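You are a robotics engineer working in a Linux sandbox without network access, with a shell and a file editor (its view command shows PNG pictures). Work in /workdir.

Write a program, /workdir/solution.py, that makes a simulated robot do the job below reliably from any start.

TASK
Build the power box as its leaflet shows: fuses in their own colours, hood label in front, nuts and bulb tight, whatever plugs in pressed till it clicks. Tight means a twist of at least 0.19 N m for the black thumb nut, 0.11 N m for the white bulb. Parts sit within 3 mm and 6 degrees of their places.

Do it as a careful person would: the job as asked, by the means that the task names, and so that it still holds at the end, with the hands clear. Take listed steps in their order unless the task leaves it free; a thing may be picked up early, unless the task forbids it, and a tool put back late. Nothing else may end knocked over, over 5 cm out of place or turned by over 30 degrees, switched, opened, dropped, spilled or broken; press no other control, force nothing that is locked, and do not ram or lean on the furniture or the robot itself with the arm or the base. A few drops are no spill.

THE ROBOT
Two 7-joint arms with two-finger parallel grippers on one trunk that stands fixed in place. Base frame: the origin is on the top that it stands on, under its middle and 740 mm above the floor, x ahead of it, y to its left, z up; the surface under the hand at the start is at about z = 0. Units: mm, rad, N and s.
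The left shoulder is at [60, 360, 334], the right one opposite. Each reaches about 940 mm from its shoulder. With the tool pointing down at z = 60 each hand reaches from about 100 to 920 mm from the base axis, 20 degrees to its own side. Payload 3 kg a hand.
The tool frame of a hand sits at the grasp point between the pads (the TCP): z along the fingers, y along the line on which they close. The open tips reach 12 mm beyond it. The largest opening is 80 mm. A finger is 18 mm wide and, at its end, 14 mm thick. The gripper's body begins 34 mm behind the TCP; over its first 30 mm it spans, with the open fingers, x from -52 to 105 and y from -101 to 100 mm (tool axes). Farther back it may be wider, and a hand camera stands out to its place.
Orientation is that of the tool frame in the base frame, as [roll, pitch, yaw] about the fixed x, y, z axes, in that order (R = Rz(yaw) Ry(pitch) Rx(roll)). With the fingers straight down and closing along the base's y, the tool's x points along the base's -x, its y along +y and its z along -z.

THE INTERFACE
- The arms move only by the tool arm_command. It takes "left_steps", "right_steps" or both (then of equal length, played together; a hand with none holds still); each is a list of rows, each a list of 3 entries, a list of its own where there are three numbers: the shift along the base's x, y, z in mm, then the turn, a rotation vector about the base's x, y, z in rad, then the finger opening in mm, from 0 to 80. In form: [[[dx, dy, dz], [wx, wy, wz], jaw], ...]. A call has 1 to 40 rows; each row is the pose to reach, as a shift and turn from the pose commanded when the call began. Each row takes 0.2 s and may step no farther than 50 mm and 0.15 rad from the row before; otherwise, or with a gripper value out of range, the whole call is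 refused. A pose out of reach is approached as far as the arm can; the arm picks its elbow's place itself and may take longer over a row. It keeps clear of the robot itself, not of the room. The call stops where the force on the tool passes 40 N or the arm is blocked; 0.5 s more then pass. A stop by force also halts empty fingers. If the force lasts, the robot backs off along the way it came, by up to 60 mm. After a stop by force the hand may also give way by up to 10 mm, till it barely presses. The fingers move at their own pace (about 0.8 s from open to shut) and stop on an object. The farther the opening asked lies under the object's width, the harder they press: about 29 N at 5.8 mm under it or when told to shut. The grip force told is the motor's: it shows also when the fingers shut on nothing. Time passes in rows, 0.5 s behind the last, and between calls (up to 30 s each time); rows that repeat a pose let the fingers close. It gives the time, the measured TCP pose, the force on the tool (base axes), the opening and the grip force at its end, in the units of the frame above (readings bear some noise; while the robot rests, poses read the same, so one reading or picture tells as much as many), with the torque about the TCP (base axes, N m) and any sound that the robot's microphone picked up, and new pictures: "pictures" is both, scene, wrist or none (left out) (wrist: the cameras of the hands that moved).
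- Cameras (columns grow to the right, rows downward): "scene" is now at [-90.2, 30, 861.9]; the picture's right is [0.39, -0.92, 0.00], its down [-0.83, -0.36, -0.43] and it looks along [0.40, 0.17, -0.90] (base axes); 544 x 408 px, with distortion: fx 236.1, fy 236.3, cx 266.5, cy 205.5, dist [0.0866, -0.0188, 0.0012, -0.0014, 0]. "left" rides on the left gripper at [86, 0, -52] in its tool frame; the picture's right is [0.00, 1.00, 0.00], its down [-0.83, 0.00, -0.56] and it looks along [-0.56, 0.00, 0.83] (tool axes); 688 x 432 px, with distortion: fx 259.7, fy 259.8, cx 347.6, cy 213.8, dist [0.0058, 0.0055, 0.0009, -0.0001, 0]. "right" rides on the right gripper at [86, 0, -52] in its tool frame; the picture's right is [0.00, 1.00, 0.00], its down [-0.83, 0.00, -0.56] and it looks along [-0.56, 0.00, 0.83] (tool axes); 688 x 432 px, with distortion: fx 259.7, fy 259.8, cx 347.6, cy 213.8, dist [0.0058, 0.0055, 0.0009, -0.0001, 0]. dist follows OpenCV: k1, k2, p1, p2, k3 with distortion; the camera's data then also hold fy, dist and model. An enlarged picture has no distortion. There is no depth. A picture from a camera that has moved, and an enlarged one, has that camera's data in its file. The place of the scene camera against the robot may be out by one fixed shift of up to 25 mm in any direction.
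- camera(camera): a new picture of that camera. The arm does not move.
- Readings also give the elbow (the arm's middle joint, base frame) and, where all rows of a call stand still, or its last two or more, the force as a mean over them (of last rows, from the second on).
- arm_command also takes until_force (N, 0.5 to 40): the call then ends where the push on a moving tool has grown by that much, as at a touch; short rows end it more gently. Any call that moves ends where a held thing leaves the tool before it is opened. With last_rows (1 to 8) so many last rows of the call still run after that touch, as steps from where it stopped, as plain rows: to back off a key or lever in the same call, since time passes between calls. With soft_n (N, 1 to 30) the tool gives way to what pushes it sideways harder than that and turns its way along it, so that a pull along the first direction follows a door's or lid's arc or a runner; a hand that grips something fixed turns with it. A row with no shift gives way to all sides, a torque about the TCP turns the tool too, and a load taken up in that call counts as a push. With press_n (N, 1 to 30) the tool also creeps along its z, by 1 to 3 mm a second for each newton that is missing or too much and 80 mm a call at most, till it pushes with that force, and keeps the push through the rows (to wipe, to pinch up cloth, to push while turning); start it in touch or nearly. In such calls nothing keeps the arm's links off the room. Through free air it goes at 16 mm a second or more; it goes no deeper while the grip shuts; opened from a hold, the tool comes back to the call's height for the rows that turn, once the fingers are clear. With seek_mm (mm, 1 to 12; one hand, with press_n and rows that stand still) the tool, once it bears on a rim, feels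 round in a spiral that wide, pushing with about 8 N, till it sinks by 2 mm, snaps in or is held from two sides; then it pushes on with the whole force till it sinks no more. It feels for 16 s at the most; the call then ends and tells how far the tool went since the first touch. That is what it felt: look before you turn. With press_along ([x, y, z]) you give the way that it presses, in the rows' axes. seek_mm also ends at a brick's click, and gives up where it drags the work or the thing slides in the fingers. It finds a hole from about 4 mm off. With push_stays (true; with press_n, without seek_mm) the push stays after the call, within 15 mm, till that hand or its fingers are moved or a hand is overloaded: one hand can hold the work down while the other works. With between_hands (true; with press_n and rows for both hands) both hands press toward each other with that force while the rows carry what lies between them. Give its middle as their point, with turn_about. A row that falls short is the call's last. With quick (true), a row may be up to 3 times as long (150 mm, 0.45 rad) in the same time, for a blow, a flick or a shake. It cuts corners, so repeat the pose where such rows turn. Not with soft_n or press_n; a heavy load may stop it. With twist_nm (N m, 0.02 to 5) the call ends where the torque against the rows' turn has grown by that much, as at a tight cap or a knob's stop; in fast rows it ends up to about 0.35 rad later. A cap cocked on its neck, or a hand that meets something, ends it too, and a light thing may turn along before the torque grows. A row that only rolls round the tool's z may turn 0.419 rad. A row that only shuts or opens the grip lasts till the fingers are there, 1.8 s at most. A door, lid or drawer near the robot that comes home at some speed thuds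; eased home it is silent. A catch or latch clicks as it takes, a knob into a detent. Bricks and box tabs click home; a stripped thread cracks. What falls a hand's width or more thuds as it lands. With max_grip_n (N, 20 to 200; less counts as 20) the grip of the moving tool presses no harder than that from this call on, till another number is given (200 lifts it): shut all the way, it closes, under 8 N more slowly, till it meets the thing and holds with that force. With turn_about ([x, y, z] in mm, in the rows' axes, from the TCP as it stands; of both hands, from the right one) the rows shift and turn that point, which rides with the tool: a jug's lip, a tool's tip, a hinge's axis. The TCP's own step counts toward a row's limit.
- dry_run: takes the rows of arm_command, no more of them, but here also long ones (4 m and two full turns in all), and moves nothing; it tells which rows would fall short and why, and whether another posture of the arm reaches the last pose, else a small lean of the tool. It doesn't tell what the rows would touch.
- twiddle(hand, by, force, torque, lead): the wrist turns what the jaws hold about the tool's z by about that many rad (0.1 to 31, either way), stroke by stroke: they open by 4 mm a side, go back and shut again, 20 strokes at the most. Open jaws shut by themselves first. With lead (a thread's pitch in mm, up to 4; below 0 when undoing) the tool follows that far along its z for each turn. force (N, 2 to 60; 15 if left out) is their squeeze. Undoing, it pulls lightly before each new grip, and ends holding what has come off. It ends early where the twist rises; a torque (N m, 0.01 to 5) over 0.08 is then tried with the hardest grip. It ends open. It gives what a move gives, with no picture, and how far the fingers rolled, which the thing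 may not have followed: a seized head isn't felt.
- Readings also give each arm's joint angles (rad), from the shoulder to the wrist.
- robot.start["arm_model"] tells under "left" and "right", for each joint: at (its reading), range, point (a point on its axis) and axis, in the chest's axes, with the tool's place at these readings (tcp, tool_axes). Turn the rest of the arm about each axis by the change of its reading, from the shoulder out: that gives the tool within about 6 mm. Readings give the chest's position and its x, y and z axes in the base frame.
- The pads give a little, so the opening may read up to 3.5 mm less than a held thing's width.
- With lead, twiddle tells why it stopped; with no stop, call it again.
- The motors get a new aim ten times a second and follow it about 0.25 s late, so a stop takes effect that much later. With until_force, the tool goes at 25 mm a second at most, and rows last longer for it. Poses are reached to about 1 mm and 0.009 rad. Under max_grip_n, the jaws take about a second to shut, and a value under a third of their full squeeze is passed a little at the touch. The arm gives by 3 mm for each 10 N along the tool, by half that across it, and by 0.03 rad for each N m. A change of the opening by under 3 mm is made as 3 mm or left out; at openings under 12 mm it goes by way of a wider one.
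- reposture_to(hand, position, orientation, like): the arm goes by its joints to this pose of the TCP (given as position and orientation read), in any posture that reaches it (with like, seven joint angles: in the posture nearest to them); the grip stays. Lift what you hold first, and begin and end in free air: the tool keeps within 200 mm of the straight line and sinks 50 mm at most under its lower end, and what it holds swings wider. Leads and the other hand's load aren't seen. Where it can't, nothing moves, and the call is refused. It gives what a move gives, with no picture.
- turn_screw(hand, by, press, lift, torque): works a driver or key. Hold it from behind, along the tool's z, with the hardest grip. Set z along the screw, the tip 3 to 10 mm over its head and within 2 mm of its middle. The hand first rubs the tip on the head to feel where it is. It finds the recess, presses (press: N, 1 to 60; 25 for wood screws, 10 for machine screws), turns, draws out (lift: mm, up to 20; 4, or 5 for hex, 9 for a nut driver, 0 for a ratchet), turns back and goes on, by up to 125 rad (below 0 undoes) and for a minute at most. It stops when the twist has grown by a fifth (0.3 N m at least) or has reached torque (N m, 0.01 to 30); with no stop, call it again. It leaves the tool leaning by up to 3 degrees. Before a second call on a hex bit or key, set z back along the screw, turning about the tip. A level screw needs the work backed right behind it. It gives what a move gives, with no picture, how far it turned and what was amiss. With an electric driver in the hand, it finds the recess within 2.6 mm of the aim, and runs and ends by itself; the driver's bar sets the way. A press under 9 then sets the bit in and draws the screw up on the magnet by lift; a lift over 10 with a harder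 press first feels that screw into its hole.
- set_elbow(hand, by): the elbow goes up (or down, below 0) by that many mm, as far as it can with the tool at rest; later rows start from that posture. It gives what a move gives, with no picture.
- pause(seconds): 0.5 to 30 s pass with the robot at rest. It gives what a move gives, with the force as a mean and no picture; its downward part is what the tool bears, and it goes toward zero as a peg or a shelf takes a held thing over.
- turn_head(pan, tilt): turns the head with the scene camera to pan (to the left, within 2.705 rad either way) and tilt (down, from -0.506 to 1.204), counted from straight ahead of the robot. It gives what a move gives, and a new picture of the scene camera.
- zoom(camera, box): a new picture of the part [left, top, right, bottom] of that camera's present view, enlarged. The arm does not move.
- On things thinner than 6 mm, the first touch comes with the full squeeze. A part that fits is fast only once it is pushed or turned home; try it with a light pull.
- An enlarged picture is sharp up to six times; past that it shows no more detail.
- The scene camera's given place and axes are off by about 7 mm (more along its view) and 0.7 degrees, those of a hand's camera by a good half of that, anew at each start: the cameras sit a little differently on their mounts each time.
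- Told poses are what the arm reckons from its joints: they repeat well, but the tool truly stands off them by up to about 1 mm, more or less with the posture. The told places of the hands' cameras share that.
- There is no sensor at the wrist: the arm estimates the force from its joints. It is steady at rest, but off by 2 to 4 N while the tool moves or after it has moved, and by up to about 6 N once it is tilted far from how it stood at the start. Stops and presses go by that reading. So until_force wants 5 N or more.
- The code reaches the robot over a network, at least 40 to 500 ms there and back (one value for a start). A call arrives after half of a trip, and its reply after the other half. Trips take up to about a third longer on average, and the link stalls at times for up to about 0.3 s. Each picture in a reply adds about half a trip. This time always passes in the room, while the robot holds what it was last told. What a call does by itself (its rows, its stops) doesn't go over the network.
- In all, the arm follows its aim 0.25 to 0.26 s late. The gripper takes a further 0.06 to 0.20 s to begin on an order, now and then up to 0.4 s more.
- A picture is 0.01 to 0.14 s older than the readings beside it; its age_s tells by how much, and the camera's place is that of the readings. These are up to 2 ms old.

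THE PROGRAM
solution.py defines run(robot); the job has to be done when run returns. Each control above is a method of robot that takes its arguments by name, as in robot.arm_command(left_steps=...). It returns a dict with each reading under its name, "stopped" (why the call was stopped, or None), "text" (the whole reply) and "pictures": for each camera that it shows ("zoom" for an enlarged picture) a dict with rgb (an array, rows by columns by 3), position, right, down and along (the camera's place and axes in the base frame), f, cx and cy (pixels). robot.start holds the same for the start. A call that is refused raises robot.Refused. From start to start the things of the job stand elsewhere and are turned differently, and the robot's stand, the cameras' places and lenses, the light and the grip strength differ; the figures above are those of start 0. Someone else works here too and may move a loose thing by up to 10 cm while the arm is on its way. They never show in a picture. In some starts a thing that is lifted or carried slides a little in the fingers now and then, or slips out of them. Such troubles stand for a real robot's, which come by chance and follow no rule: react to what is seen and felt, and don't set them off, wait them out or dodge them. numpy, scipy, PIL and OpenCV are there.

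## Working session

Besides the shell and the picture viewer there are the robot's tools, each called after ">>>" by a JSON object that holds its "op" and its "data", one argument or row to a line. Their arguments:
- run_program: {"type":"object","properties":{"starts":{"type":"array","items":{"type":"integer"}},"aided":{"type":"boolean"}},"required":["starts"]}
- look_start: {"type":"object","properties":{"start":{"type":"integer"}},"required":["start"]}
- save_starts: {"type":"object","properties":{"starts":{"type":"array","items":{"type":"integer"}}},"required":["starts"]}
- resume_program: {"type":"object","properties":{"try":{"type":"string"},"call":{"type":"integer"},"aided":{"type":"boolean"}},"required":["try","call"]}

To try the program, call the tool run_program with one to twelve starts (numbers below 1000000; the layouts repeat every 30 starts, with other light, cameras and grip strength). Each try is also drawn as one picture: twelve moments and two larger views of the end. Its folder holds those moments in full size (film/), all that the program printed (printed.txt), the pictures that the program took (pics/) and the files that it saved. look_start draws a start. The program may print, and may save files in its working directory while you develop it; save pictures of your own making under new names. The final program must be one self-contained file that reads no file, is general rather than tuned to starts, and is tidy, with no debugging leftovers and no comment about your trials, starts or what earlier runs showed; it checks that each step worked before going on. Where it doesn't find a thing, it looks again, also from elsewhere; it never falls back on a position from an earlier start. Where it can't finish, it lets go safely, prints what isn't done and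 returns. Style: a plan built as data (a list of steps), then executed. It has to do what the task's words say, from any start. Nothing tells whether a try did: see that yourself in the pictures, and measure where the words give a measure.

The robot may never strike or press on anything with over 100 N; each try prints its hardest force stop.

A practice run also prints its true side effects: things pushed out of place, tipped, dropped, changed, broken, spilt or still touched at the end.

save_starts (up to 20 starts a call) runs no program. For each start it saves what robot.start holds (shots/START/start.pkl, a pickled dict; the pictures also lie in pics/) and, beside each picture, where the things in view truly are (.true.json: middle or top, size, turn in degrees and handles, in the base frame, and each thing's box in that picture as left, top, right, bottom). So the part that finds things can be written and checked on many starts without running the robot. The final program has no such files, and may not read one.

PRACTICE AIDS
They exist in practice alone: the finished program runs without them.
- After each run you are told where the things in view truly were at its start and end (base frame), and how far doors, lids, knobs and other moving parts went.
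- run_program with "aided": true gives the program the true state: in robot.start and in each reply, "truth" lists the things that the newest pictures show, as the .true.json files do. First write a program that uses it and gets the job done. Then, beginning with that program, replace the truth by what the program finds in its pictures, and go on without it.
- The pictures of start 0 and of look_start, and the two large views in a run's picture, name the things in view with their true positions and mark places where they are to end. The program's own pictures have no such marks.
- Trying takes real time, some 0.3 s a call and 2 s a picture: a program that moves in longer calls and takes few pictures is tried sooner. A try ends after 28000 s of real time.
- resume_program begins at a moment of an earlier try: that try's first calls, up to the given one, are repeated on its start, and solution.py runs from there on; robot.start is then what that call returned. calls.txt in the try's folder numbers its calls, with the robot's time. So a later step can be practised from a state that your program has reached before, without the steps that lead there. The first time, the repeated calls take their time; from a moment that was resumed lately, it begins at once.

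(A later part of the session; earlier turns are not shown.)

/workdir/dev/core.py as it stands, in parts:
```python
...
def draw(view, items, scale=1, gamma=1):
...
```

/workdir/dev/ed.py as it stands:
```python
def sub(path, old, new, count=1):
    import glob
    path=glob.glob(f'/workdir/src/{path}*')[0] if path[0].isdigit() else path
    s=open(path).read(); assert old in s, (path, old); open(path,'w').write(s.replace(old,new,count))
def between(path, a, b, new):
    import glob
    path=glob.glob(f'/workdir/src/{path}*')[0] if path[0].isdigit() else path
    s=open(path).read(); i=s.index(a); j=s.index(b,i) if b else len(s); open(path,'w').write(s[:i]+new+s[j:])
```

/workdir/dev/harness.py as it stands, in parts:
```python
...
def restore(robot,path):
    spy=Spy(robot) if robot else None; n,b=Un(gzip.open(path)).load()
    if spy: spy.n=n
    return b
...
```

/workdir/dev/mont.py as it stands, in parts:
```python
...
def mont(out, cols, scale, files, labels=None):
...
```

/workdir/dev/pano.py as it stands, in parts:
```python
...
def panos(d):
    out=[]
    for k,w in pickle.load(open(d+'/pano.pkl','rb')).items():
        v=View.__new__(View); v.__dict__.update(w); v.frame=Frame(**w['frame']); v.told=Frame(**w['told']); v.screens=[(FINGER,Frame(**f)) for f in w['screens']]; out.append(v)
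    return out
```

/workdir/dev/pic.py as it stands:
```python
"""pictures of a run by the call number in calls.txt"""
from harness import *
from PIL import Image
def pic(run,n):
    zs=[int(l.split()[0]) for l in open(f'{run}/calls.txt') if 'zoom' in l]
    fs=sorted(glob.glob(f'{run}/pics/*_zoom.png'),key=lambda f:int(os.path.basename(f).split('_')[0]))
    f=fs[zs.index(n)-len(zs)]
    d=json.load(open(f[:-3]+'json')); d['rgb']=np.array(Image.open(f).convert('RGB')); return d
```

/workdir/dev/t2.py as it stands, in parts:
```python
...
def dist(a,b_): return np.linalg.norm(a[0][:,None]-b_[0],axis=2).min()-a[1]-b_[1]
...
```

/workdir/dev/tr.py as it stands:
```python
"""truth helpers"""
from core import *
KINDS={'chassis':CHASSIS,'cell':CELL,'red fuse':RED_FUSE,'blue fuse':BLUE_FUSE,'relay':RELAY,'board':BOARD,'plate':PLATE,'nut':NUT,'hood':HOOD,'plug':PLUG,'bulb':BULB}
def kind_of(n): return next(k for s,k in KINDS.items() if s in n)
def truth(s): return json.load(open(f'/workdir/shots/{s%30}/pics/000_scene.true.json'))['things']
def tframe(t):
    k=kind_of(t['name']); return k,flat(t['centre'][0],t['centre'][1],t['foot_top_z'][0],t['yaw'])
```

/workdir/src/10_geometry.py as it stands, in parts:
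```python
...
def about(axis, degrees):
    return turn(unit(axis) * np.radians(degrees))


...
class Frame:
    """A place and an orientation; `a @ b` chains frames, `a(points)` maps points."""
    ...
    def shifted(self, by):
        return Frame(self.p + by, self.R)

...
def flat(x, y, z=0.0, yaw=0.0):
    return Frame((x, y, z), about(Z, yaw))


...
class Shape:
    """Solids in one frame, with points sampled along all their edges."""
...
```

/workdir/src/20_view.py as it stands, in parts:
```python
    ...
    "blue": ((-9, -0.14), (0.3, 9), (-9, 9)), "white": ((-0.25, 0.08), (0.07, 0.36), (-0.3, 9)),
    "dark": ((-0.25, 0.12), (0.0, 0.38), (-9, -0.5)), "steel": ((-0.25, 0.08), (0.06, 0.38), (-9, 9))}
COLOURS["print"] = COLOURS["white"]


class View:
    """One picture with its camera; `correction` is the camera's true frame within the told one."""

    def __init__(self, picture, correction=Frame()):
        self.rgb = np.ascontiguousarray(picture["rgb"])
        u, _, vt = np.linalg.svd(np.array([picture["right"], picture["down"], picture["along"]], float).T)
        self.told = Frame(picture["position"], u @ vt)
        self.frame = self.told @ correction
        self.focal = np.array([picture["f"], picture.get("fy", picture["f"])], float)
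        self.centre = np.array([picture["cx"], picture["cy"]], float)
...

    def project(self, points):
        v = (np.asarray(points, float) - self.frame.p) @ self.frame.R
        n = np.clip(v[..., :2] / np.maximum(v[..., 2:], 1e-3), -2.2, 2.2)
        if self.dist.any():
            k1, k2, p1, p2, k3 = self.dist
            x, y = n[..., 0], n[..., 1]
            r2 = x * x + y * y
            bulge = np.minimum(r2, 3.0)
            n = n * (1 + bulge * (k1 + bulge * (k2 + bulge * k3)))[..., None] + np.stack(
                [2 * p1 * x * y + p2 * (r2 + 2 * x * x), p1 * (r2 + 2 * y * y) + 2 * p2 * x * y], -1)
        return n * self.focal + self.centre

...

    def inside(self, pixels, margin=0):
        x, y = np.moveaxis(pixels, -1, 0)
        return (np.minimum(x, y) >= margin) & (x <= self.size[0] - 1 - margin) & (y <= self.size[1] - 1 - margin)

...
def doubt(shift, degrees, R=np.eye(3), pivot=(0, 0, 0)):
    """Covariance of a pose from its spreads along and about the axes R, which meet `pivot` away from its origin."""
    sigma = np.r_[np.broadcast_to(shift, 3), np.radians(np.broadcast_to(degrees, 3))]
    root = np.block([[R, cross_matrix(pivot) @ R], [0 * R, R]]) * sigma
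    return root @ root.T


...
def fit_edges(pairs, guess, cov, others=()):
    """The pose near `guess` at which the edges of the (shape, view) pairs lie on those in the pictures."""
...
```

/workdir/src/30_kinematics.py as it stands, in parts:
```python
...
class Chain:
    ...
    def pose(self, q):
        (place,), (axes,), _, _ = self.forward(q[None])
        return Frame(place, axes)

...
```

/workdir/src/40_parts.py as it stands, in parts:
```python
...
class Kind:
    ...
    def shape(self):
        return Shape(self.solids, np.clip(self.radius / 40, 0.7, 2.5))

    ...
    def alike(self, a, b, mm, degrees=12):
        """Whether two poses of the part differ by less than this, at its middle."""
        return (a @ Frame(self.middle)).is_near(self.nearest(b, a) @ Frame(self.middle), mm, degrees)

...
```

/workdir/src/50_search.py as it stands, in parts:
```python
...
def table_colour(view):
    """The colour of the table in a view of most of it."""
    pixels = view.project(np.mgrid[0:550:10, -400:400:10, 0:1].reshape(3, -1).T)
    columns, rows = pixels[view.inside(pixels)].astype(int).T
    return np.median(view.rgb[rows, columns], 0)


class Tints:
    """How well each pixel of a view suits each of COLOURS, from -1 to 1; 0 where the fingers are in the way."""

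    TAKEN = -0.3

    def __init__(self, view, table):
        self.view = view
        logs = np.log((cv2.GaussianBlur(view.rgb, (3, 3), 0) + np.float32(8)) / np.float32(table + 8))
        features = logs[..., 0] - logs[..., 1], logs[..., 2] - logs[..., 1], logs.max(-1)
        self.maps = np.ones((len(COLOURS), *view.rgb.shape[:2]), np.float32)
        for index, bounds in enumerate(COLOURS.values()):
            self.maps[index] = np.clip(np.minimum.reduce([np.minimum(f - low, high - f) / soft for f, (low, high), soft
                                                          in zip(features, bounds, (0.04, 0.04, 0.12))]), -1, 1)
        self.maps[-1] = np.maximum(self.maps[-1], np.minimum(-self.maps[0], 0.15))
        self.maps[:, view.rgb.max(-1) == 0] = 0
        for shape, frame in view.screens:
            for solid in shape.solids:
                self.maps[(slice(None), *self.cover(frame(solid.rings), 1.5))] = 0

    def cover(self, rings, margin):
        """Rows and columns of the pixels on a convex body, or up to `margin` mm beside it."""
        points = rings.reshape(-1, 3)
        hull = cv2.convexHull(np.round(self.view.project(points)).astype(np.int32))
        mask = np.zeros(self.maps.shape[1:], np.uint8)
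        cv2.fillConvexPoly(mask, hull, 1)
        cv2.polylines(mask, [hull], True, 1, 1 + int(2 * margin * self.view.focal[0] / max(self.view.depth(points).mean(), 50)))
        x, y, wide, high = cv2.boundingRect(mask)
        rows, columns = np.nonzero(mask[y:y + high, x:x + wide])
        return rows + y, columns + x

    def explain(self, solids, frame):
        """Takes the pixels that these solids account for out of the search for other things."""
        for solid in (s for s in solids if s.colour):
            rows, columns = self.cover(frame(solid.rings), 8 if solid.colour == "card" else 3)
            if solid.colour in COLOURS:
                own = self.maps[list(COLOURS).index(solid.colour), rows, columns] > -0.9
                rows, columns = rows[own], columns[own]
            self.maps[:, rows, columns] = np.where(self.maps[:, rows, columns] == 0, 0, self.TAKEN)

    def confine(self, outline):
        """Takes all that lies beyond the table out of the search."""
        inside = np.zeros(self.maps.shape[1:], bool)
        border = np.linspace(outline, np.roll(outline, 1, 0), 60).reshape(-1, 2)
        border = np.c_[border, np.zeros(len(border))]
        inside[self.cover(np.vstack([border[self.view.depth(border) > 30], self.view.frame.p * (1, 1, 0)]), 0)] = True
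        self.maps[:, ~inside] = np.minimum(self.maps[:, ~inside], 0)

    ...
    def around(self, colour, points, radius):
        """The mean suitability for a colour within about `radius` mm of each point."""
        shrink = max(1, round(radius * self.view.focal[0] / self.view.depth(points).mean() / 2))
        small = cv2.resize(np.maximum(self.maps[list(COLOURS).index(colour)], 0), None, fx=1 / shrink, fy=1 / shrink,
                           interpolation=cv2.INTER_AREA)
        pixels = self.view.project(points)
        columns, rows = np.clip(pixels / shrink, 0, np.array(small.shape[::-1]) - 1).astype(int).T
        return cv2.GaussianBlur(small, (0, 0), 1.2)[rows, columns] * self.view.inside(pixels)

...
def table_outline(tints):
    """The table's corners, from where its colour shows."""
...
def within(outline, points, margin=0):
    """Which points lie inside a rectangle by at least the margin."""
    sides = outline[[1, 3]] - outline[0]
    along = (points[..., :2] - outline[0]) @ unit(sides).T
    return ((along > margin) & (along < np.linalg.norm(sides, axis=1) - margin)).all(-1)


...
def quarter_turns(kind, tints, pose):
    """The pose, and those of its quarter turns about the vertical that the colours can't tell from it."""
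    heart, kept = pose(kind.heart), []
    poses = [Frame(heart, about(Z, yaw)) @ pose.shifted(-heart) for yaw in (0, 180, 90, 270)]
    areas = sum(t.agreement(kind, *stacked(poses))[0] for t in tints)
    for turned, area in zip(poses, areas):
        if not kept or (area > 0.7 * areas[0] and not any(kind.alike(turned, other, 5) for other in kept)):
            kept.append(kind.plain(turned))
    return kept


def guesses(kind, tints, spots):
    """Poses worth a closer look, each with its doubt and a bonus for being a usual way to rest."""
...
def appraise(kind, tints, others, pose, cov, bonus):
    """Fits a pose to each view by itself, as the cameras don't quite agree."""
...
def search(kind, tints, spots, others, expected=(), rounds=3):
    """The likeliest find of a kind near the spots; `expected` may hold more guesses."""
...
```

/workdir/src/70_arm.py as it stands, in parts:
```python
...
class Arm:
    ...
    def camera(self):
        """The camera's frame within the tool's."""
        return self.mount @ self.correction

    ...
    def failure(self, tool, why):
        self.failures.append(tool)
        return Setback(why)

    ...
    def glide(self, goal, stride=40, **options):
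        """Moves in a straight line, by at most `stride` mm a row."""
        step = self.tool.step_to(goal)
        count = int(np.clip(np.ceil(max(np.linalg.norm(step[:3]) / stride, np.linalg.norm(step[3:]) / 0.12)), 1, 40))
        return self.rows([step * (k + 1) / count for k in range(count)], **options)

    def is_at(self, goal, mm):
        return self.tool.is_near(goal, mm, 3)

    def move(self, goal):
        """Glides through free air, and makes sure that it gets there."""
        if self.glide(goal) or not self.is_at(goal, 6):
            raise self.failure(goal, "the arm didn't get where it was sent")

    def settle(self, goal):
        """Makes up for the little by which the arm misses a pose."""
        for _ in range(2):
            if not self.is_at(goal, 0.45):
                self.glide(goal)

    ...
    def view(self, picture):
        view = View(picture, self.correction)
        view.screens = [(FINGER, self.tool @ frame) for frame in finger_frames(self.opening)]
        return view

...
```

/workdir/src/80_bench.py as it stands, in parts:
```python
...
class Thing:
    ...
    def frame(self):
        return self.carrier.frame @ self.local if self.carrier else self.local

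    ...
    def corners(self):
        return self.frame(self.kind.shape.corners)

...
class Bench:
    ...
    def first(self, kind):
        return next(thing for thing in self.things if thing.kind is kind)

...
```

View /workdir/dev/v/a.png

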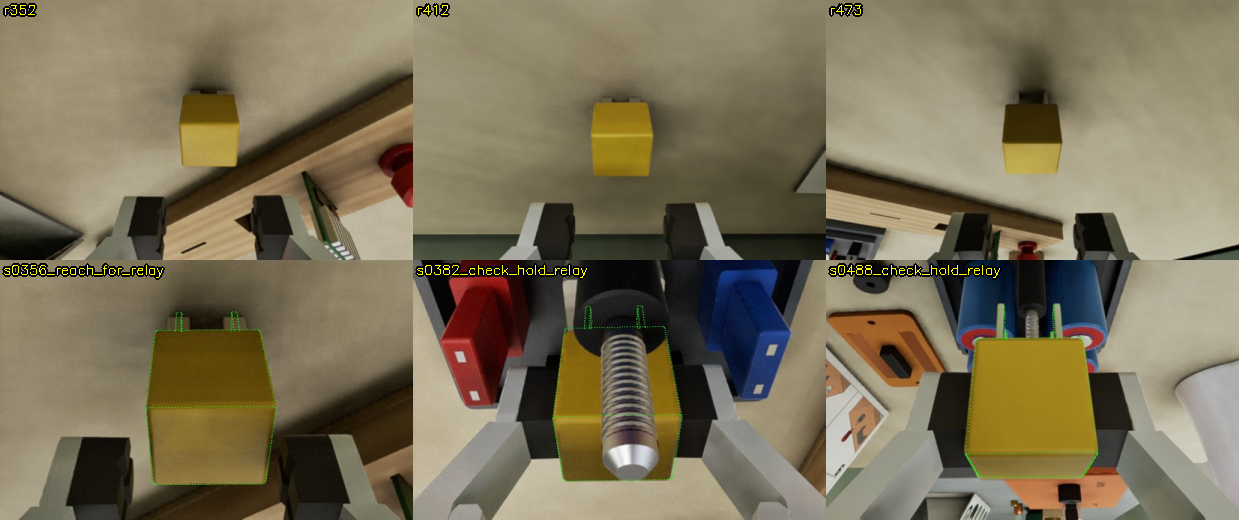

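```bash
cd /workdir && python - <<'E'
import sys; sys.path.insert(0,'dev')
from ed import *
sub('20','''        n = np.clip(v[..., :2] / np.maximum(v[..., 2:], 1e-3), -2.2, 2.2)
        if self.dist.any():
            k1, k2, p1, p2, k3 = self.dist
''','''        n = np.clip(v[..., :2] / np.maximum(v[..., 2:], 1e-3), -100, 100)
        if self.dist.any():
            n = np.clip(n, -2.2, 2.2)
            k1, k2, p1, p2, k3 = self.dist
''')
E
grep -n "rays\|on_level\|\.dist" src/*.py | grep -v "^src/50.*rays" | cut -c1-140; sed -n '60,244p' src/10_geometry.py
```

```text
src/10_geometry.py:203:        rays = points - eye
src/10_geometry.py:204:        length = np.linalg.norm(rays, axis=1)
src/10_geometry.py:205:        rays = rays / length[:, None]
src/10_geometry.py:208:            near = np.flatnonzero(~hidden & (to @ to - (rays @ to) ** 2 < radius ** 2))
src/10_geometry.py:209:            rate = rays[near] @ planes[:, :3].T
src/20_view.py:29:        self.dist = np.array(picture.get("dist", np.zeros(5)), float)
src/20_view.py:52:        if self.dist.any():
src/20_view.py:54:            k1, k2, p1, p2, k3 = self.dist
src/20_view.py:62:    def rays(self, pixels):
src/20_view.py:64:        n = cv2.undistortPoints(n, np.eye(3), self.dist).reshape(-1, 2)
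src/20_view.py:67:    def on_level(self, pixels, z):
src/20_view.py:68:        """Where the rays through these pixels meet the level plane at height z."""
src/20_view.py:69:        rays = self.rays(pixels)
src/20_view.py:70:        return self.frame.p + rays * (z - self.frame.p[2]) / np.minimum(rays[..., 2:], -1e-3)
src/20_view.py:82:        vars(part).update(frame=self.frame, focal=self.focal, dist=self.dist, screens=self.screens, size=high - low,
src/60_room.py:118:    """Postures that cut a swing into parts in which the tool strays little from a straight line."""
    def yaw(self):
        return np.degrees(np.arctan2(self.R[1, 0], self.R[0, 0]))

    def shifted(self, by):
        return Frame(self.p + by, self.R)

    def raised(self, by):
        return self.shifted(by * Z)

    def nudged(self, step):
        """Shifted by step[:3] and turned about its own origin by step[3:], in the outer axes."""
        return Frame(self.p + step[:3], turn(step[3:]) @ self.R)

    def step_to(self, other):
        return np.r_[other.p - self.p, turn_vector(other.R @ self.R.T)]

    def is_near(self, other, mm, degrees):
        step = self.step_to(other)
        return np.linalg.norm(step[:3]) < mm and np.linalg.norm(step[3:]) < np.radians(degrees)


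def flat(x, y, z=0.0, yaw=0.0):
    return Frame((x, y, z), about(Z, yaw))


def placed(points, places, axes):
    """The same points in each of many frames."""
    return points @ axes.transpose(0, 2, 1) + places[:, None]


def stacked(frames):
    return np.array([f.p for f in frames]).reshape(-1, 3), np.array([f.R for f in frames]).reshape(-1, 3, 3)


# ---------------------------------------------------------------------------
# Shapes: convex solids whose edges can be matched to pictures
# ---------------------------------------------------------------------------

class Solid:
    """A convex body lofted through rings of points. A `mark` is only the outline of its last ring."""

    def __init__(self, rings, colour, mark=False, edges=True):
        self.rings, self.colour, self.mark, self.edges = np.array(rings, float), colour, mark, edges

    def at(self, frame):
        return Solid(frame(self.rings), self.colour, self.mark, self.edges)

    def faces(self):
        """Outward normals of the side faces (ring, segment) and of both caps, and all face planes."""
        r, ahead = self.rings, np.roll(self.rings, -1, 1)
        sides = unit(np.cross(ahead[1:] - r[:-1], r[1:] - ahead[:-1]))
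        top = unit(np.cross(r[-1], ahead[-1]).sum(0))
        normals = np.vstack([sides.reshape(-1, 3), -top, top])
        points = np.vstack([r[:-1].reshape(-1, 3), r[0, 0], r[-1, 0]])
        return sides, top, np.c_[normals, (normals * points).sum(1)]

    def surface(self, spacing):
        """Points spread evenly over the faces, with their outward normals."""
        r = np.concatenate([np.broadcast_to(self.rings[0].mean(0), self.rings[:1].shape), self.rings,
                            np.broadcast_to(self.rings[-1].mean(0), self.rings[:1].shape)])[-2 * self.mark:]
        ahead = np.roll(r, -1, 1)
        a, b, c = (np.concatenate(pair).reshape(-1, 3) for pair in
                   ((r[:-1], r[:-1]), (ahead[:-1], ahead[1:]), (ahead[1:], r[1:])))
        normals = np.cross(b - a, c - a)
        area = np.cumsum(np.linalg.norm(normals, axis=1)) / 2
        k = np.arange(round(area[-1] / spacing ** 2)) + 0.5
        face = np.minimum(np.searchsorted(area, k * spacing ** 2), len(area) - 1)
        u, v = np.sqrt(k * 0.7548777 % 1)[:, None], (k * 0.5698403 % 1)[:, None]
        return a[face] * (1 - u) + b[face] * u * (1 - v) + c[face] * u * v, unit(normals[face])


def ring(x, y, z, wide, deep, corner=0.0):
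    """A level rectangle with rounded corners, counter-clockwise."""
    points = []
    for k, (sx, sy) in enumerate(((1, 1), (-1, 1), (-1, -1), (1, -1))):
        for a in (k + np.linspace(0, 1, 5 if corner else 1)) * np.pi / 2:
            points.append((x + sx * (wide / 2 - corner) + corner * np.cos(a),
                           y + sy * (deep / 2 - corner) + corner * np.sin(a), z))
    return np.array(points)


def block(x, y, wide, deep, low, high, colour, corner=0.0, **how):
    return Solid([ring(x, y, z, wide, deep, corner) for z in (low, high)], colour, **how)


def lathe(x, y, profile, colour, sides=32, **how):
    """A round body from (radius, height) pairs."""
    a = np.arange(sides) * 2 * np.pi / sides
    return Solid([np.c_[x + r * np.cos(a), y + r * np.sin(a), np.full(sides, z)] for r, z in profile], colour, **how)


def slot(x, y, wide, deep, z, colour=None, corner=0.0, **how):
    return block(x, y, wide, deep, z - 1, z, colour, corner, mark=True, **how)


def circle(x, y, radius, z, colour=None):
    return lathe(x, y, [(radius, z - 1), (radius, z)], colour, mark=True)


class Shape:
    """Solids in one frame, with points sampled along all their edges."""

    def __init__(self, solids, spacing=1.5):
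        self.solids, self.bodies = solids, []
        ends, normals, owner, count = [], [], [], 0
        for index, solid in enumerate(solids):
            m, n = solid.rings.shape[:2]
            ids = count + np.arange(m * n).reshape(m, n)
            count += m * n
            sides, top, planes = solid.faces()
            if not solid.mark:
                middle = solid.rings.mean((0, 1))
                self.bodies.append((planes, middle, np.linalg.norm(solid.rings - middle, axis=2).max()))
            if not solid.edges:
                continue
            layers = np.concatenate([np.tile(-top, (1, n, 1)), sides, np.tile(top, (1, n, 1))])
            along = np.stack([ids, np.roll(ids, -1, 1)], -1)
            if solid.mark:
                groups = [(along[-1], np.stack([layers[-1], -layers[-1] * 0], -2))]
            else:
                groups = [(along, np.stack([layers[:-1], layers[1:]], -2)),
                          (np.stack([ids[:-1], ids[1:]], -1), np.stack([sides, np.roll(sides, 1, 1)], -2))]
            for pairs, faces in groups:
                ends.append(pairs.reshape(-1, 2))
                normals.append(faces.reshape(-1, 2, 3))
                owner.append(np.full(len(ends[-1]), index))
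        self.corners = np.vstack([s.rings.reshape(-1, 3) for s in solids])
        if not ends:
            return
        ends, normals, owner = np.vstack(ends), np.vstack(normals), np.concatenate(owner)
        span = self.corners[ends[:, 1]] - self.corners[ends[:, 0]]
        length = np.linalg.norm(span, axis=1)
        counts = np.maximum(1, np.round(length / spacing)).astype(int)
        edge = np.repeat(np.arange(len(ends)), counts)
        self.ends, self.part = ends[edge], (np.concatenate([np.arange(c) for c in counts]) + 0.5) / counts[edge]
        self.points = self.corners[self.ends[:, 0]] + span[edge] * self.part[:, None]
        self.tangents, self.normals, self.owner = unit(span)[edge], normals[edge], owner[edge]
        self.weight = np.minimum(1.0, (length / counts)[edge] / spacing)
        self.sharp = (self.normals[:, 0] * self.normals[:, 1]).sum(1) < 0.8

    def hides(self, eye, points, slack=0.3):
        """Which of the points lie behind or inside this shape, seen from the eye (all in the shape's frame)."""
        hidden = np.zeros(len(points), bool)
        rays = points - eye
        length = np.linalg.norm(rays, axis=1)
        rays = rays / length[:, None]
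        for planes, middle, radius in self.bodies:
            to = middle - eye
            near = np.flatnonzero(~hidden & (to @ to - (rays @ to) ** 2 < radius ** 2))
            rate = rays[near] @ planes[:, :3].T
            with np.errstate(divide="ignore", invalid="ignore"):
                t = (planes[:, 3] - slack - planes[:, :3] @ eye) / rate
            enter = np.where(rate < 0, t, 0).max(1, initial=0)
            leave = np.where(rate >= 0, t, np.inf).min(1, initial=np.inf)
            hidden[near] = enter < np.minimum(leave, length[near])
        return hidden

    def seen_edges(self, eye):
        """Indices of the edge points that show from the eye."""
        facing = np.einsum("nij,nj->ni", self.normals, eye - self.points) > 0
        outline = facing[:, 0] != facing[:, 1]
        index = np.flatnonzero(outline | (self.sharp & facing.any(1)))
        return index[~self.hides(eye, self.points[index])]

    def gaps(self, points):
        """Roughly the distances of the points from this shape; below zero for those inside."""
        return np.min([(points @ planes[:, :3].T - planes[:, 3]).max(1) for planes, _, _ in self.bodies], 0)

    def skin(self, spacing):
        """Points on all faces and sharp edges, close enough together to feel for obstacles with."""
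        cloud = np.vstack([self.corners, *(s.surface(spacing / 2)[0] for s in self.solids if not s.mark)])
        return cloud[np.unique(np.floor(cloud / spacing), axis=0, return_index=True)[1]]


class Lines:
    """Straight edges that always show."""

    def __init__(self, starts, ends, spacing=0.6):
        counts = (np.linalg.norm(ends - starts, axis=1) / spacing).astype(int)
        self.points = np.vstack([a + np.linspace(0.08, 0.92, n)[:, None] * (b - a) for a, b, n in zip(starts, ends, counts)])
        self.tangents = np.repeat(unit(ends - starts), counts, 0)
        self.weight, self.corners = np.ones(len(self.points)), np.vstack([starts, ends])

    def seen_edges(self, eye):
        return np.arange(len(self.points))
```

```bash
cd /workdir && python - <<'E'
import sys; sys.path.insert(0,'dev')
from ed import *
between('20','    def project(self, points):','    def inside(','''    def project(self, points):
        v = (np.asarray(points, float) - self.frame.p) @ self.frame.R
        return np.clip(v[..., :2] / np.maximum(v[..., 2:], 1e-3), -100, 100) * self.focal + self.centre

''')
sub('20','''        self.dist = np.array(picture.get("dist", np.zeros(5)), float)
''','')
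sub('20','focal=self.focal, dist=self.dist, ','focal=self.focal, ')
sub('20','''"""One picture with its camera;''','''"""One picture without distortion, with its camera;''')
sub('20','''    "dark": ((-0.25, 0.12), (0.0, 0.38), (-9, -0.5)), "steel"''','''    "dark": ((-0.25, 0.12), (0.02, 0.38), (-9, -0.3)), "steel"''')
sub('20','''COLOURS["print"] = COLOURS["white"]
''','''COLOURS["print"] = COLOURS["white"]
BLACK = ((-0.3, 0.3), (-0.3, 0.4), (-9, -1.15))
''')
between('50','        self.maps = np.ones(','        self.maps[:, view.rgb.max','''        self.maps = np.array([suitability(features, bounds) for bounds in COLOURS.values()])
        for colour, also in (("dark", suitability(features, BLACK)), ("print", np.minimum(-self.of("table"), 0.15))):
            np.maximum(self.of(colour), also, out=self.of(colour))
''')
sub('50','''class Tints:''','''def suitability(features, bounds):
    inside = [np.minimum(f - low, high - f) / soft for f, (low, high), soft in zip(features, bounds, (0.04, 0.04, 0.12))]
    return np.clip(np.minimum.reduce(inside), -1, 1)


class Tints:''')
between('50','    def cover(self','        mask = np.zeros','''    def of(self, colour):
        return self.maps[list(COLOURS).index(colour)]

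    def cover(self, corners, margin):
        """Rows and columns of the pixels on a convex body, or up to `margin` mm beside it."""
        points = self.view.before(corners.reshape(-1, 3))
        if len(points) == 0:
            return np.zeros((2, 0), int)
        hull = cv2.convexHull(np.round(self.view.project(points)).astype(np.int32))
''')
sub('50','self.maps[list(COLOURS).index(solid.colour), rows, columns]','self.of(solid.colour)[rows, columns]')
sub('50','self.maps[list(COLOURS).index(colour)], 0), None','self.of(colour), 0), None')
between('50','        border = np.linspace(outline','        self.maps[:, ~inside]','''        inside[tuple(self.cover(np.c_[outline, np.zeros(4)], 0))] = True
''')
sub('20','''    def project(self''','''    def before(self, corners):
        """Points that span the part of a convex body that lies before the camera."""
        depth = self.depth(corners) - 10
        front, back = depth > 0, depth <= 0
        share = depth[front, None] / (depth[front, None] - depth[back])
        cuts = corners[front, None] + share[..., None] * (corners[back] - corners[front, None])
        return np.vstack([corners[front], cuts.reshape(-1, 3)])

    def project(self''')
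E
cat dev/tsearch.py dev/pano.py; ls runs/*/pano.pkl | wc -l
```

```text
from pano import *
import time
ORDER=[HOOD,CHASSIS,LEAFLET,PLATE,RACK]+[CELL]*6+[BULB,STAND,RELAY,BOARD,PLUG,RED_FUSE,BLUE_FUSE,NUT,NUT]
def go(d,extra=False):
    s=int(d.split('start')[1]); V=panos(d); t0=time.time()
    tints=[Tints(v,table_colour(v)) for v in V]; out=table_outline(tints)
    for t in tints: t.explain(MOUNTS.solids+COLUMNS,Frame())
    spots=np.mgrid[-60:800:6,-1000:1000:6].reshape(2,-1).T; spots=spots[within(out,spots)]
    found=[]; T=truth(s); txt=[]
    for k in ORDER+([CELL,NUT,PLUG,RED_FUSE,BLUE_FUSE,BULB,BOARD,RELAY,STAND] if extra else []):
        if k is PLATE:
            for t in tints: t.confine(out)
        fd=search(k,tints,spots[within(out,spots,60 if k is LEAFLET else 15)],[(a.shape,b) for a,b in found],rounds=3 if len(found)<len(ORDER) else 1); f,sc=fd.frame,fd.likeness
        if len(found)>=len(ORDER):
            if sc>.3: txt.append('x%s %.2f@%d,%d'%(k.name[:5],sc,*f.p[:2]))
            continue
        found.append((k,f)); os.makedirs('lay',exist_ok=True); pickle.dump((out,[(k.name,f.p,f.R) for k,f in found]),open(f'lay/{s%30}.pkl','wb'))
        for t in tints: t.explain(k.solids,f)
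        c=[t for t in T if kind_of(t['name']) is k]; e=''
        if c and not(k is CELL and len(c)<6 and min(np.linalg.norm(t['centre']-f(k.middle)) for t in c)>40):
            t=min(c,key=lambda t:np.linalg.norm(t['centre']-f(k.middle))); d_=np.linalg.norm(t['centre']-f(k.middle)); tl=angle_between(f.R[:,2],Z)
            dy=(f.yaw-t['yaw']+180/k.symmetry)%(360/k.symmetry)-180/k.symmetry if k is not RELAY and k.symmetry<24 and tl<30 else 0
            if d_>7 or abs(tl-t['tilt'])>7 or abs(dy)>5: e='!(%.0fmm tilt %.0f/%.0f yaw %.0f)'%(d_,tl,t['tilt'],dy)
        txt.append('%s%d%s'%(k.name[:2],100*sc,e)+('@%d,%d,%d'%(*f.p[:2],f.yaw) if k is LEAFLET else ''))
    print(s,'%.0fs'%(time.time()-t0),' '.join(txt),flush=True)
    return V,found
if __name__=='__main__':
    ims=[]
    for d in sys.argv[1:]:
        V,found=go(glob.glob('/workdir/runs/0[0-2]*_start'+d+'/pano.pkl')[-1][:-9],False); ims+=[draw(v,[(k.shape,f) for k,f in found])[50:1150] for v in V]
    if len(sys.argv)<4: mont('v/a.png',2,.45,ims[:4])
from tr import *
def panos(d):
    out=[]
    for k,w in pickle.load(open(d+'/pano.pkl','rb')).items():
        v=View.__new__(View); v.__dict__.update(w); v.frame=Frame(**w['frame']); v.told=Frame(**w['told']); v.screens=[(FINGER,Frame(**f)) for f in w['screens']]; out.append(v)
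    return out
20
```

```bash
cd /workdir/dev && export OMP_NUM_THREADS=1; S=$(ls ../runs/*/pano.pkl | sed 's/.*start//; s/\/.*//' | sort -n | uniq | tr '\n' ' '); echo $S; A=($S); (python tsearch.py ${A[@]:0:10} > /tmp/a.txt 2>&1 &  python tsearch.py ${A[@]:10} > /tmp/b.txt 2>&1; wait); cat /tmp/a.txt /tmp/b.txt
```

```text
7 21 31 32 34 44 48 53 59 60 63 65 66 68 69 70 71 72 73 75
7 24s ho78 ch78 le77@534,-68,8 co74 ra62 ce58 ce64 ce59 ce60 ce55 ce60 bu73 bu52 re65 ch49 pl72 re62 bl75 th86 th84
21 26s ho73 ch76 le75@545,45,-1 co78 ra76 ce59 ce61 ce60 ce59 ce74!(5mm tilt 178/0 yaw 0) ce54 bu71 bu79 re66 ch48 pl61!(7mm tilt 4/180 yaw 0) re75 bl52 th86 th81
31 18s ho75 ch77 le82@554,-121,3 co79 ra75 ce55 ce61 ce62 ce66 ce64 ce61 bu86 bu67 re71 ch41 pl59 re67 bl72 th85 th84
32 28s ho73 ch74 le79@556,258,0 co82 ra79 ce57 ce54 ce55 ce55 ce53 ce42 bu73 bu67 re64 ch43 pl64 re70 bl60 th84 th77
34 23s ho74 ch48!(3mm tilt 0/0 yaw -180) le73@533,297,0 co79 ra75 ce62 ce59 ce60 ce57 ce59 ce53 bu75 bu73 re55 ch38 pl64 re63!(202mm tilt 89/0 yaw 0) bl66!(241mm tilt 93/0 yaw 0) th82 th82
44 23s ho76 ch75 le80@547,-52,0 co71 ra65 ce56 ce61 ce60 ce53 ce63 ce55 bu81 bu47 re61 ch42 pl70 re59 bl73 th85 th84
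48 20s ho76 ch79 le78@491,167,-1 co80 ra74 ce67 ce65 ce64 ce66 ce66 ce56 bu71 bu74 re63 ch48 pl74 re68 bl66 th84 th85
53 20s ho70 ch77 le79@549,156,0 co82 ra71 ce59 ce60 ce59 ce57 ce56 ce55 bu74 bu76 re64 ch40 pl72 re48 bl57 th86 th83
59 24s ho76 ch77 le82@543,280,-2 co76 ra72 ce59 ce59 ce56 ce55 ce55 ce54 bu70 bu76 re70 ch46 pl72 re66 bl66 th84 th81
60 20s ho75 ch77 le79@505,209,-1 co81 ra58 ce63 ce65 ce63 ce60 ce61 ce55 bu77 bu63 re76 ch46 pl74 re69 bl67 th87 th86
63 24s ho74 ch75 le77@485,315,0 co78 ra70 ce61 ce60 ce59 ce58 ce62 ce51 bu76 bu42 re65 ch47 pl72 re63 bl57 th88 th84
65 22s ho72 ch76 le81@548,-196,1 co75 ra67 ce60 ce56 ce56 ce55 ce56 ce58 bu76 bu65 re60 ch20!(16mm tilt 1/3 yaw -81) pl63 re49 bl46 th82 th83
66 22s ho75 ch76 le78@529,226,-1 co82 ra55 ce61 ce60 ce62 ce59 ce56 ce56 bu76 bu36 re70 ch46 pl76 re61 bl63 th83 th82
68 19s ho70 ch78 le79@547,111,0 co82 ra69 ce61 ce62 ce65 ce60 ce62 ce62 bu78 bu47 re64 ch51 pl73 re69 bl66 th85 th85
69 22s ho78 ch74 le80@554,36,1 co74 ra73 ce60 ce60 ce59 ce57 ce51 ce56 bu75 bu47 re65 ch50 pl66 re57 bl58 th85 th86
70 22s ho80 ch76 le71@540,101,-3 co80 ra73 ce62 ce63 ce60 ce60 ce56 ce54 bu77 bu45 re64 ch47 pl64 re62 bl62 th88 th84
71 22s ho70 ch78 le73@550,118,0 co78 ra75 ce60 ce63 ce59 ce59 ce56 ce58 bu74 bu50 re60 ch46 pl73 re61 bl60 th88 th84
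72 22s ho67 ch72 le76@495,234,0 co76 ra68 ce56 ce57 ce55 ce57 ce58 ce54 bu75 bu71 re65 ch40 pl71 re58 bl63 th81 th78
73 18s ho81 ch76 le77@517,102,0 co76 ra72 ce66 ce61 ce59 ce65 ce59 ce55 bu75 bu78 re65 ch45 pl66 re63 bl65 th87 th86
75 21s ho71 ch78 le75@528,120,2 co78 ra75 ce58 ce57 ce55 ce58 ce57 ce42 bu68 bu80 re64 ch52 pl72 re60 bl65 th86 th84
```

```bash
cd /workdir/dev && export OMP_NUM_THREADS=1; rm -f v/a.png; cat > t.py <<'E'
from pano import *
d=glob.glob('/workdir/runs/0[0-2]*_start34/pano.pkl')[-1][:-9]; V=panos(d)
tints=[Tints(v,table_colour(v)) for v in V]; out=table_outline(tints)
for t in tints: t.explain(MOUNTS.solids+COLUMNS,Frame())
spots=np.mgrid[-60:800:6,-1000:1000:6].reshape(2,-1).T; spots=spots[within(out,spots,60)]
h=search(HOOD,tints,spots,[])
for t in tints: t.explain(HOOD.solids,h.frame)
print([ (t['centre'],t['yaw']) for t in truth(34) if 'chass' in t['name']])
for g in guesses(CHASSIS,tints,spots):
    f=appraise(CHASSIS,tints,[(HOOD.shape,h.frame)],*g); print(g[0],f)
ims=[]
for t in tints:
    v=t.view; c=v.cut(f.frame(CHASSIS.shape.corners),30); ims.append(draw(c,[(CHASSIS.shape,f.frame)]))
    lo=(v.centre-c.centre).astype(int); m=t.of('dark')[lo[1]:lo[1]+c.size[1],lo[0]:lo[0]+c.size[0]]; ims.append(cv2.cvtColor(((m+1)*127).astype(np.uint8),cv2.COLOR_GRAY2BGR))
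mont('v/a.png',4,1,ims)
E
python t.py
```

```text
[([305.0, 250.0, 51.0], -90.0)]
[308.1 250.8   0. ] [89.6  0.   0. ] Find(frame=[307.  252.2   1.3] [90.1  0.1 -0.2], likeness=np.float64(0.4865890449432745), evidence=array([271.48, 156.49]), bonus=np.float64(0.08))
[302.1 222.3   0. ] [-90.4   0.    0. ] Find(frame=[306.8 220.4   1.1] [-89.9  -0.3   0.1], likeness=np.float64(0.4017970594440726), evidence=array([ 71.73, 126.12]), bonus=np.float64(0.08))
```

View /workdir/dev/v/a.png

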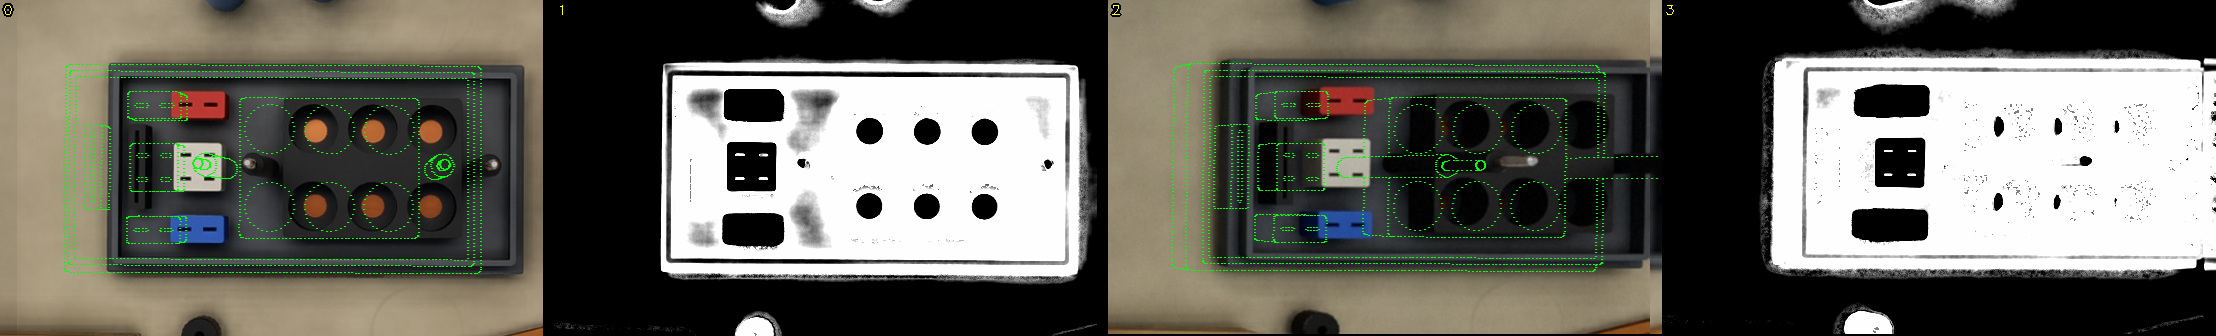

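```bash
cd /workdir && python - <<'E'
import sys; sys.path.insert(0,'dev')
from ed import *
sub('20','(-9, -0.3)), "steel"','(-9, -0.38)), "steel"')
between('50','    heart, kept = pose(kind.heart), []','    areas = sum','''    kept = []
    poses = [Frame(pivot, about(Z, yaw)) @ pose.shifted(-pivot)
             for yaw in (0, 180, 90, 270) for pivot in (pose(kind.middle), pose(kind.heart))]
''')
sub('50','''for other in kept)):''','''for other in kept)):''')
sub('50','kind.alike(turned, other, 5)','kind.alike(turned, other, 7)')
between('70','    def move(self, goal):','    def settle','''    def move(self, goal):
        """Glides through free air, and makes sure that it gets there."""
        for _ in range(2):
            if self.glide(goal):
                break
            if self.is_at(goal, 4):
                return
        raise self.failure(goal, "the arm didn't get where it was sent")

''')
E
cat > dev/t.py <<'E'
from pic import *
R='/workdir/runs/033_start6'
PINS=Shape(RELAY.solids[1:],0.5)
zs=[int(l.split()[0]) for l in open(f'{R}/calls.txt') if 'zoom' in l]
for st,arm,ns in (('0348',1,(352,355,361)),('0401',0,(412,415,422)),('0471',1,(473,476,483)),('0471',0,(473,476,483))):
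    try: b=restore(None,R+f'/state_{st}.pkl')
    except Exception as e: print(e, [f for f in os.listdir(R) if f.startswith('state_04')]); continue
    t=b.first(RELAY); f=t.frame
    for n in ns:
        v=View(pic(R,n),b.arms[arm].correction)
        fit=fit_edges([(RELAY.shape,v)],f,doubt(2,1.5)); f=fit.frame
        out=[]
        for yaw in (0,90):
            g=f@flat(0,0,yaw=yaw)
            a=fit_edges([(PINS,v)],g,doubt(.15,.05),[(Shape(RELAY.solids[:1]),g)]); c=fit_edges([(RELAY.shape,v)],g,doubt(.5,.5))
            out.append('pins %.2f n%.0f | all %.3f %.0f'%(a.support,a.shown,c.support,c.shown))
        print(n,'%.2f'%fit.support,out)
E
cd dev; python t.py; grep -n "take relay" ../runs/033_start6/log.txt
```

```text
352 0.64 ['pins 0.10 n89 | all 0.645 340', 'pins 0.64 n75 | all 0.766 326']
355 0.67 ['pins 0.06 n113 | all 0.667 352', 'pins 0.81 n103 | all 0.830 344']
361 0.60 ['pins 0.04 n127 | all 0.592 364', 'pins 0.74 n127 | all 0.752 358']
412 0.62 ['pins 0.04 n91 | all 0.625 342', 'pins 0.46 n81 | all 0.718 330']
415 0.61 ['pins 0.01 n115 | all 0.612 354', 'pins 0.83 n107 | all 0.802 346']
422 0.59 ['pins 0.01 n129 | all 0.585 366', 'pins 0.86 n123 | all 0.792 360']
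[Errno 2] No such file or directory: '/workdir/runs/033_start6/state_0471.pkl' ['state_0424.pkl', 'state_0401.pkl', 'state_0485.pkl', 'state_0465.pkl', 'state_0462.pkl']
[Errno 2] No such file or directory: '/workdir/runs/033_start6/state_0471.pkl' ['state_0424.pkl', 'state_0401.pkl', 'state_0485.pkl', 'state_0465.pkl', 'state_0462.pkl']
215:-- take relay [ 550.6 -157.8   -0.4] [-42.5  -0.1   0.3] right cost 0.0 jaw 34 [ 550.4 -157.9   31.6] [ -42.5   -0.1 -179.7] cpu 24
276:-- take relay [ 640.6 -123.8   -2.1] [ 0.  -2.1  0.1] left cost 0.0 jaw 34 [ 639.4 -123.9   29.9] [-180.     2.1  179.9] cpu 30
345:-- take relay [ 640.8 -126.2   -1.3] [-60.4  -0.2   0.1] left cost 0.0 jaw 34 [ 640.2 -125.3   29.5] [119.6  15.2 179.9] cpu 41
356:-- take relay [ 640.2 -124.4   -0.4] [-150.4    0.     0. ] left cost 0.4 jaw 34 [ 641.1 -123.9   30.5] [ 29.6  15.  180. ] cpu 44
```

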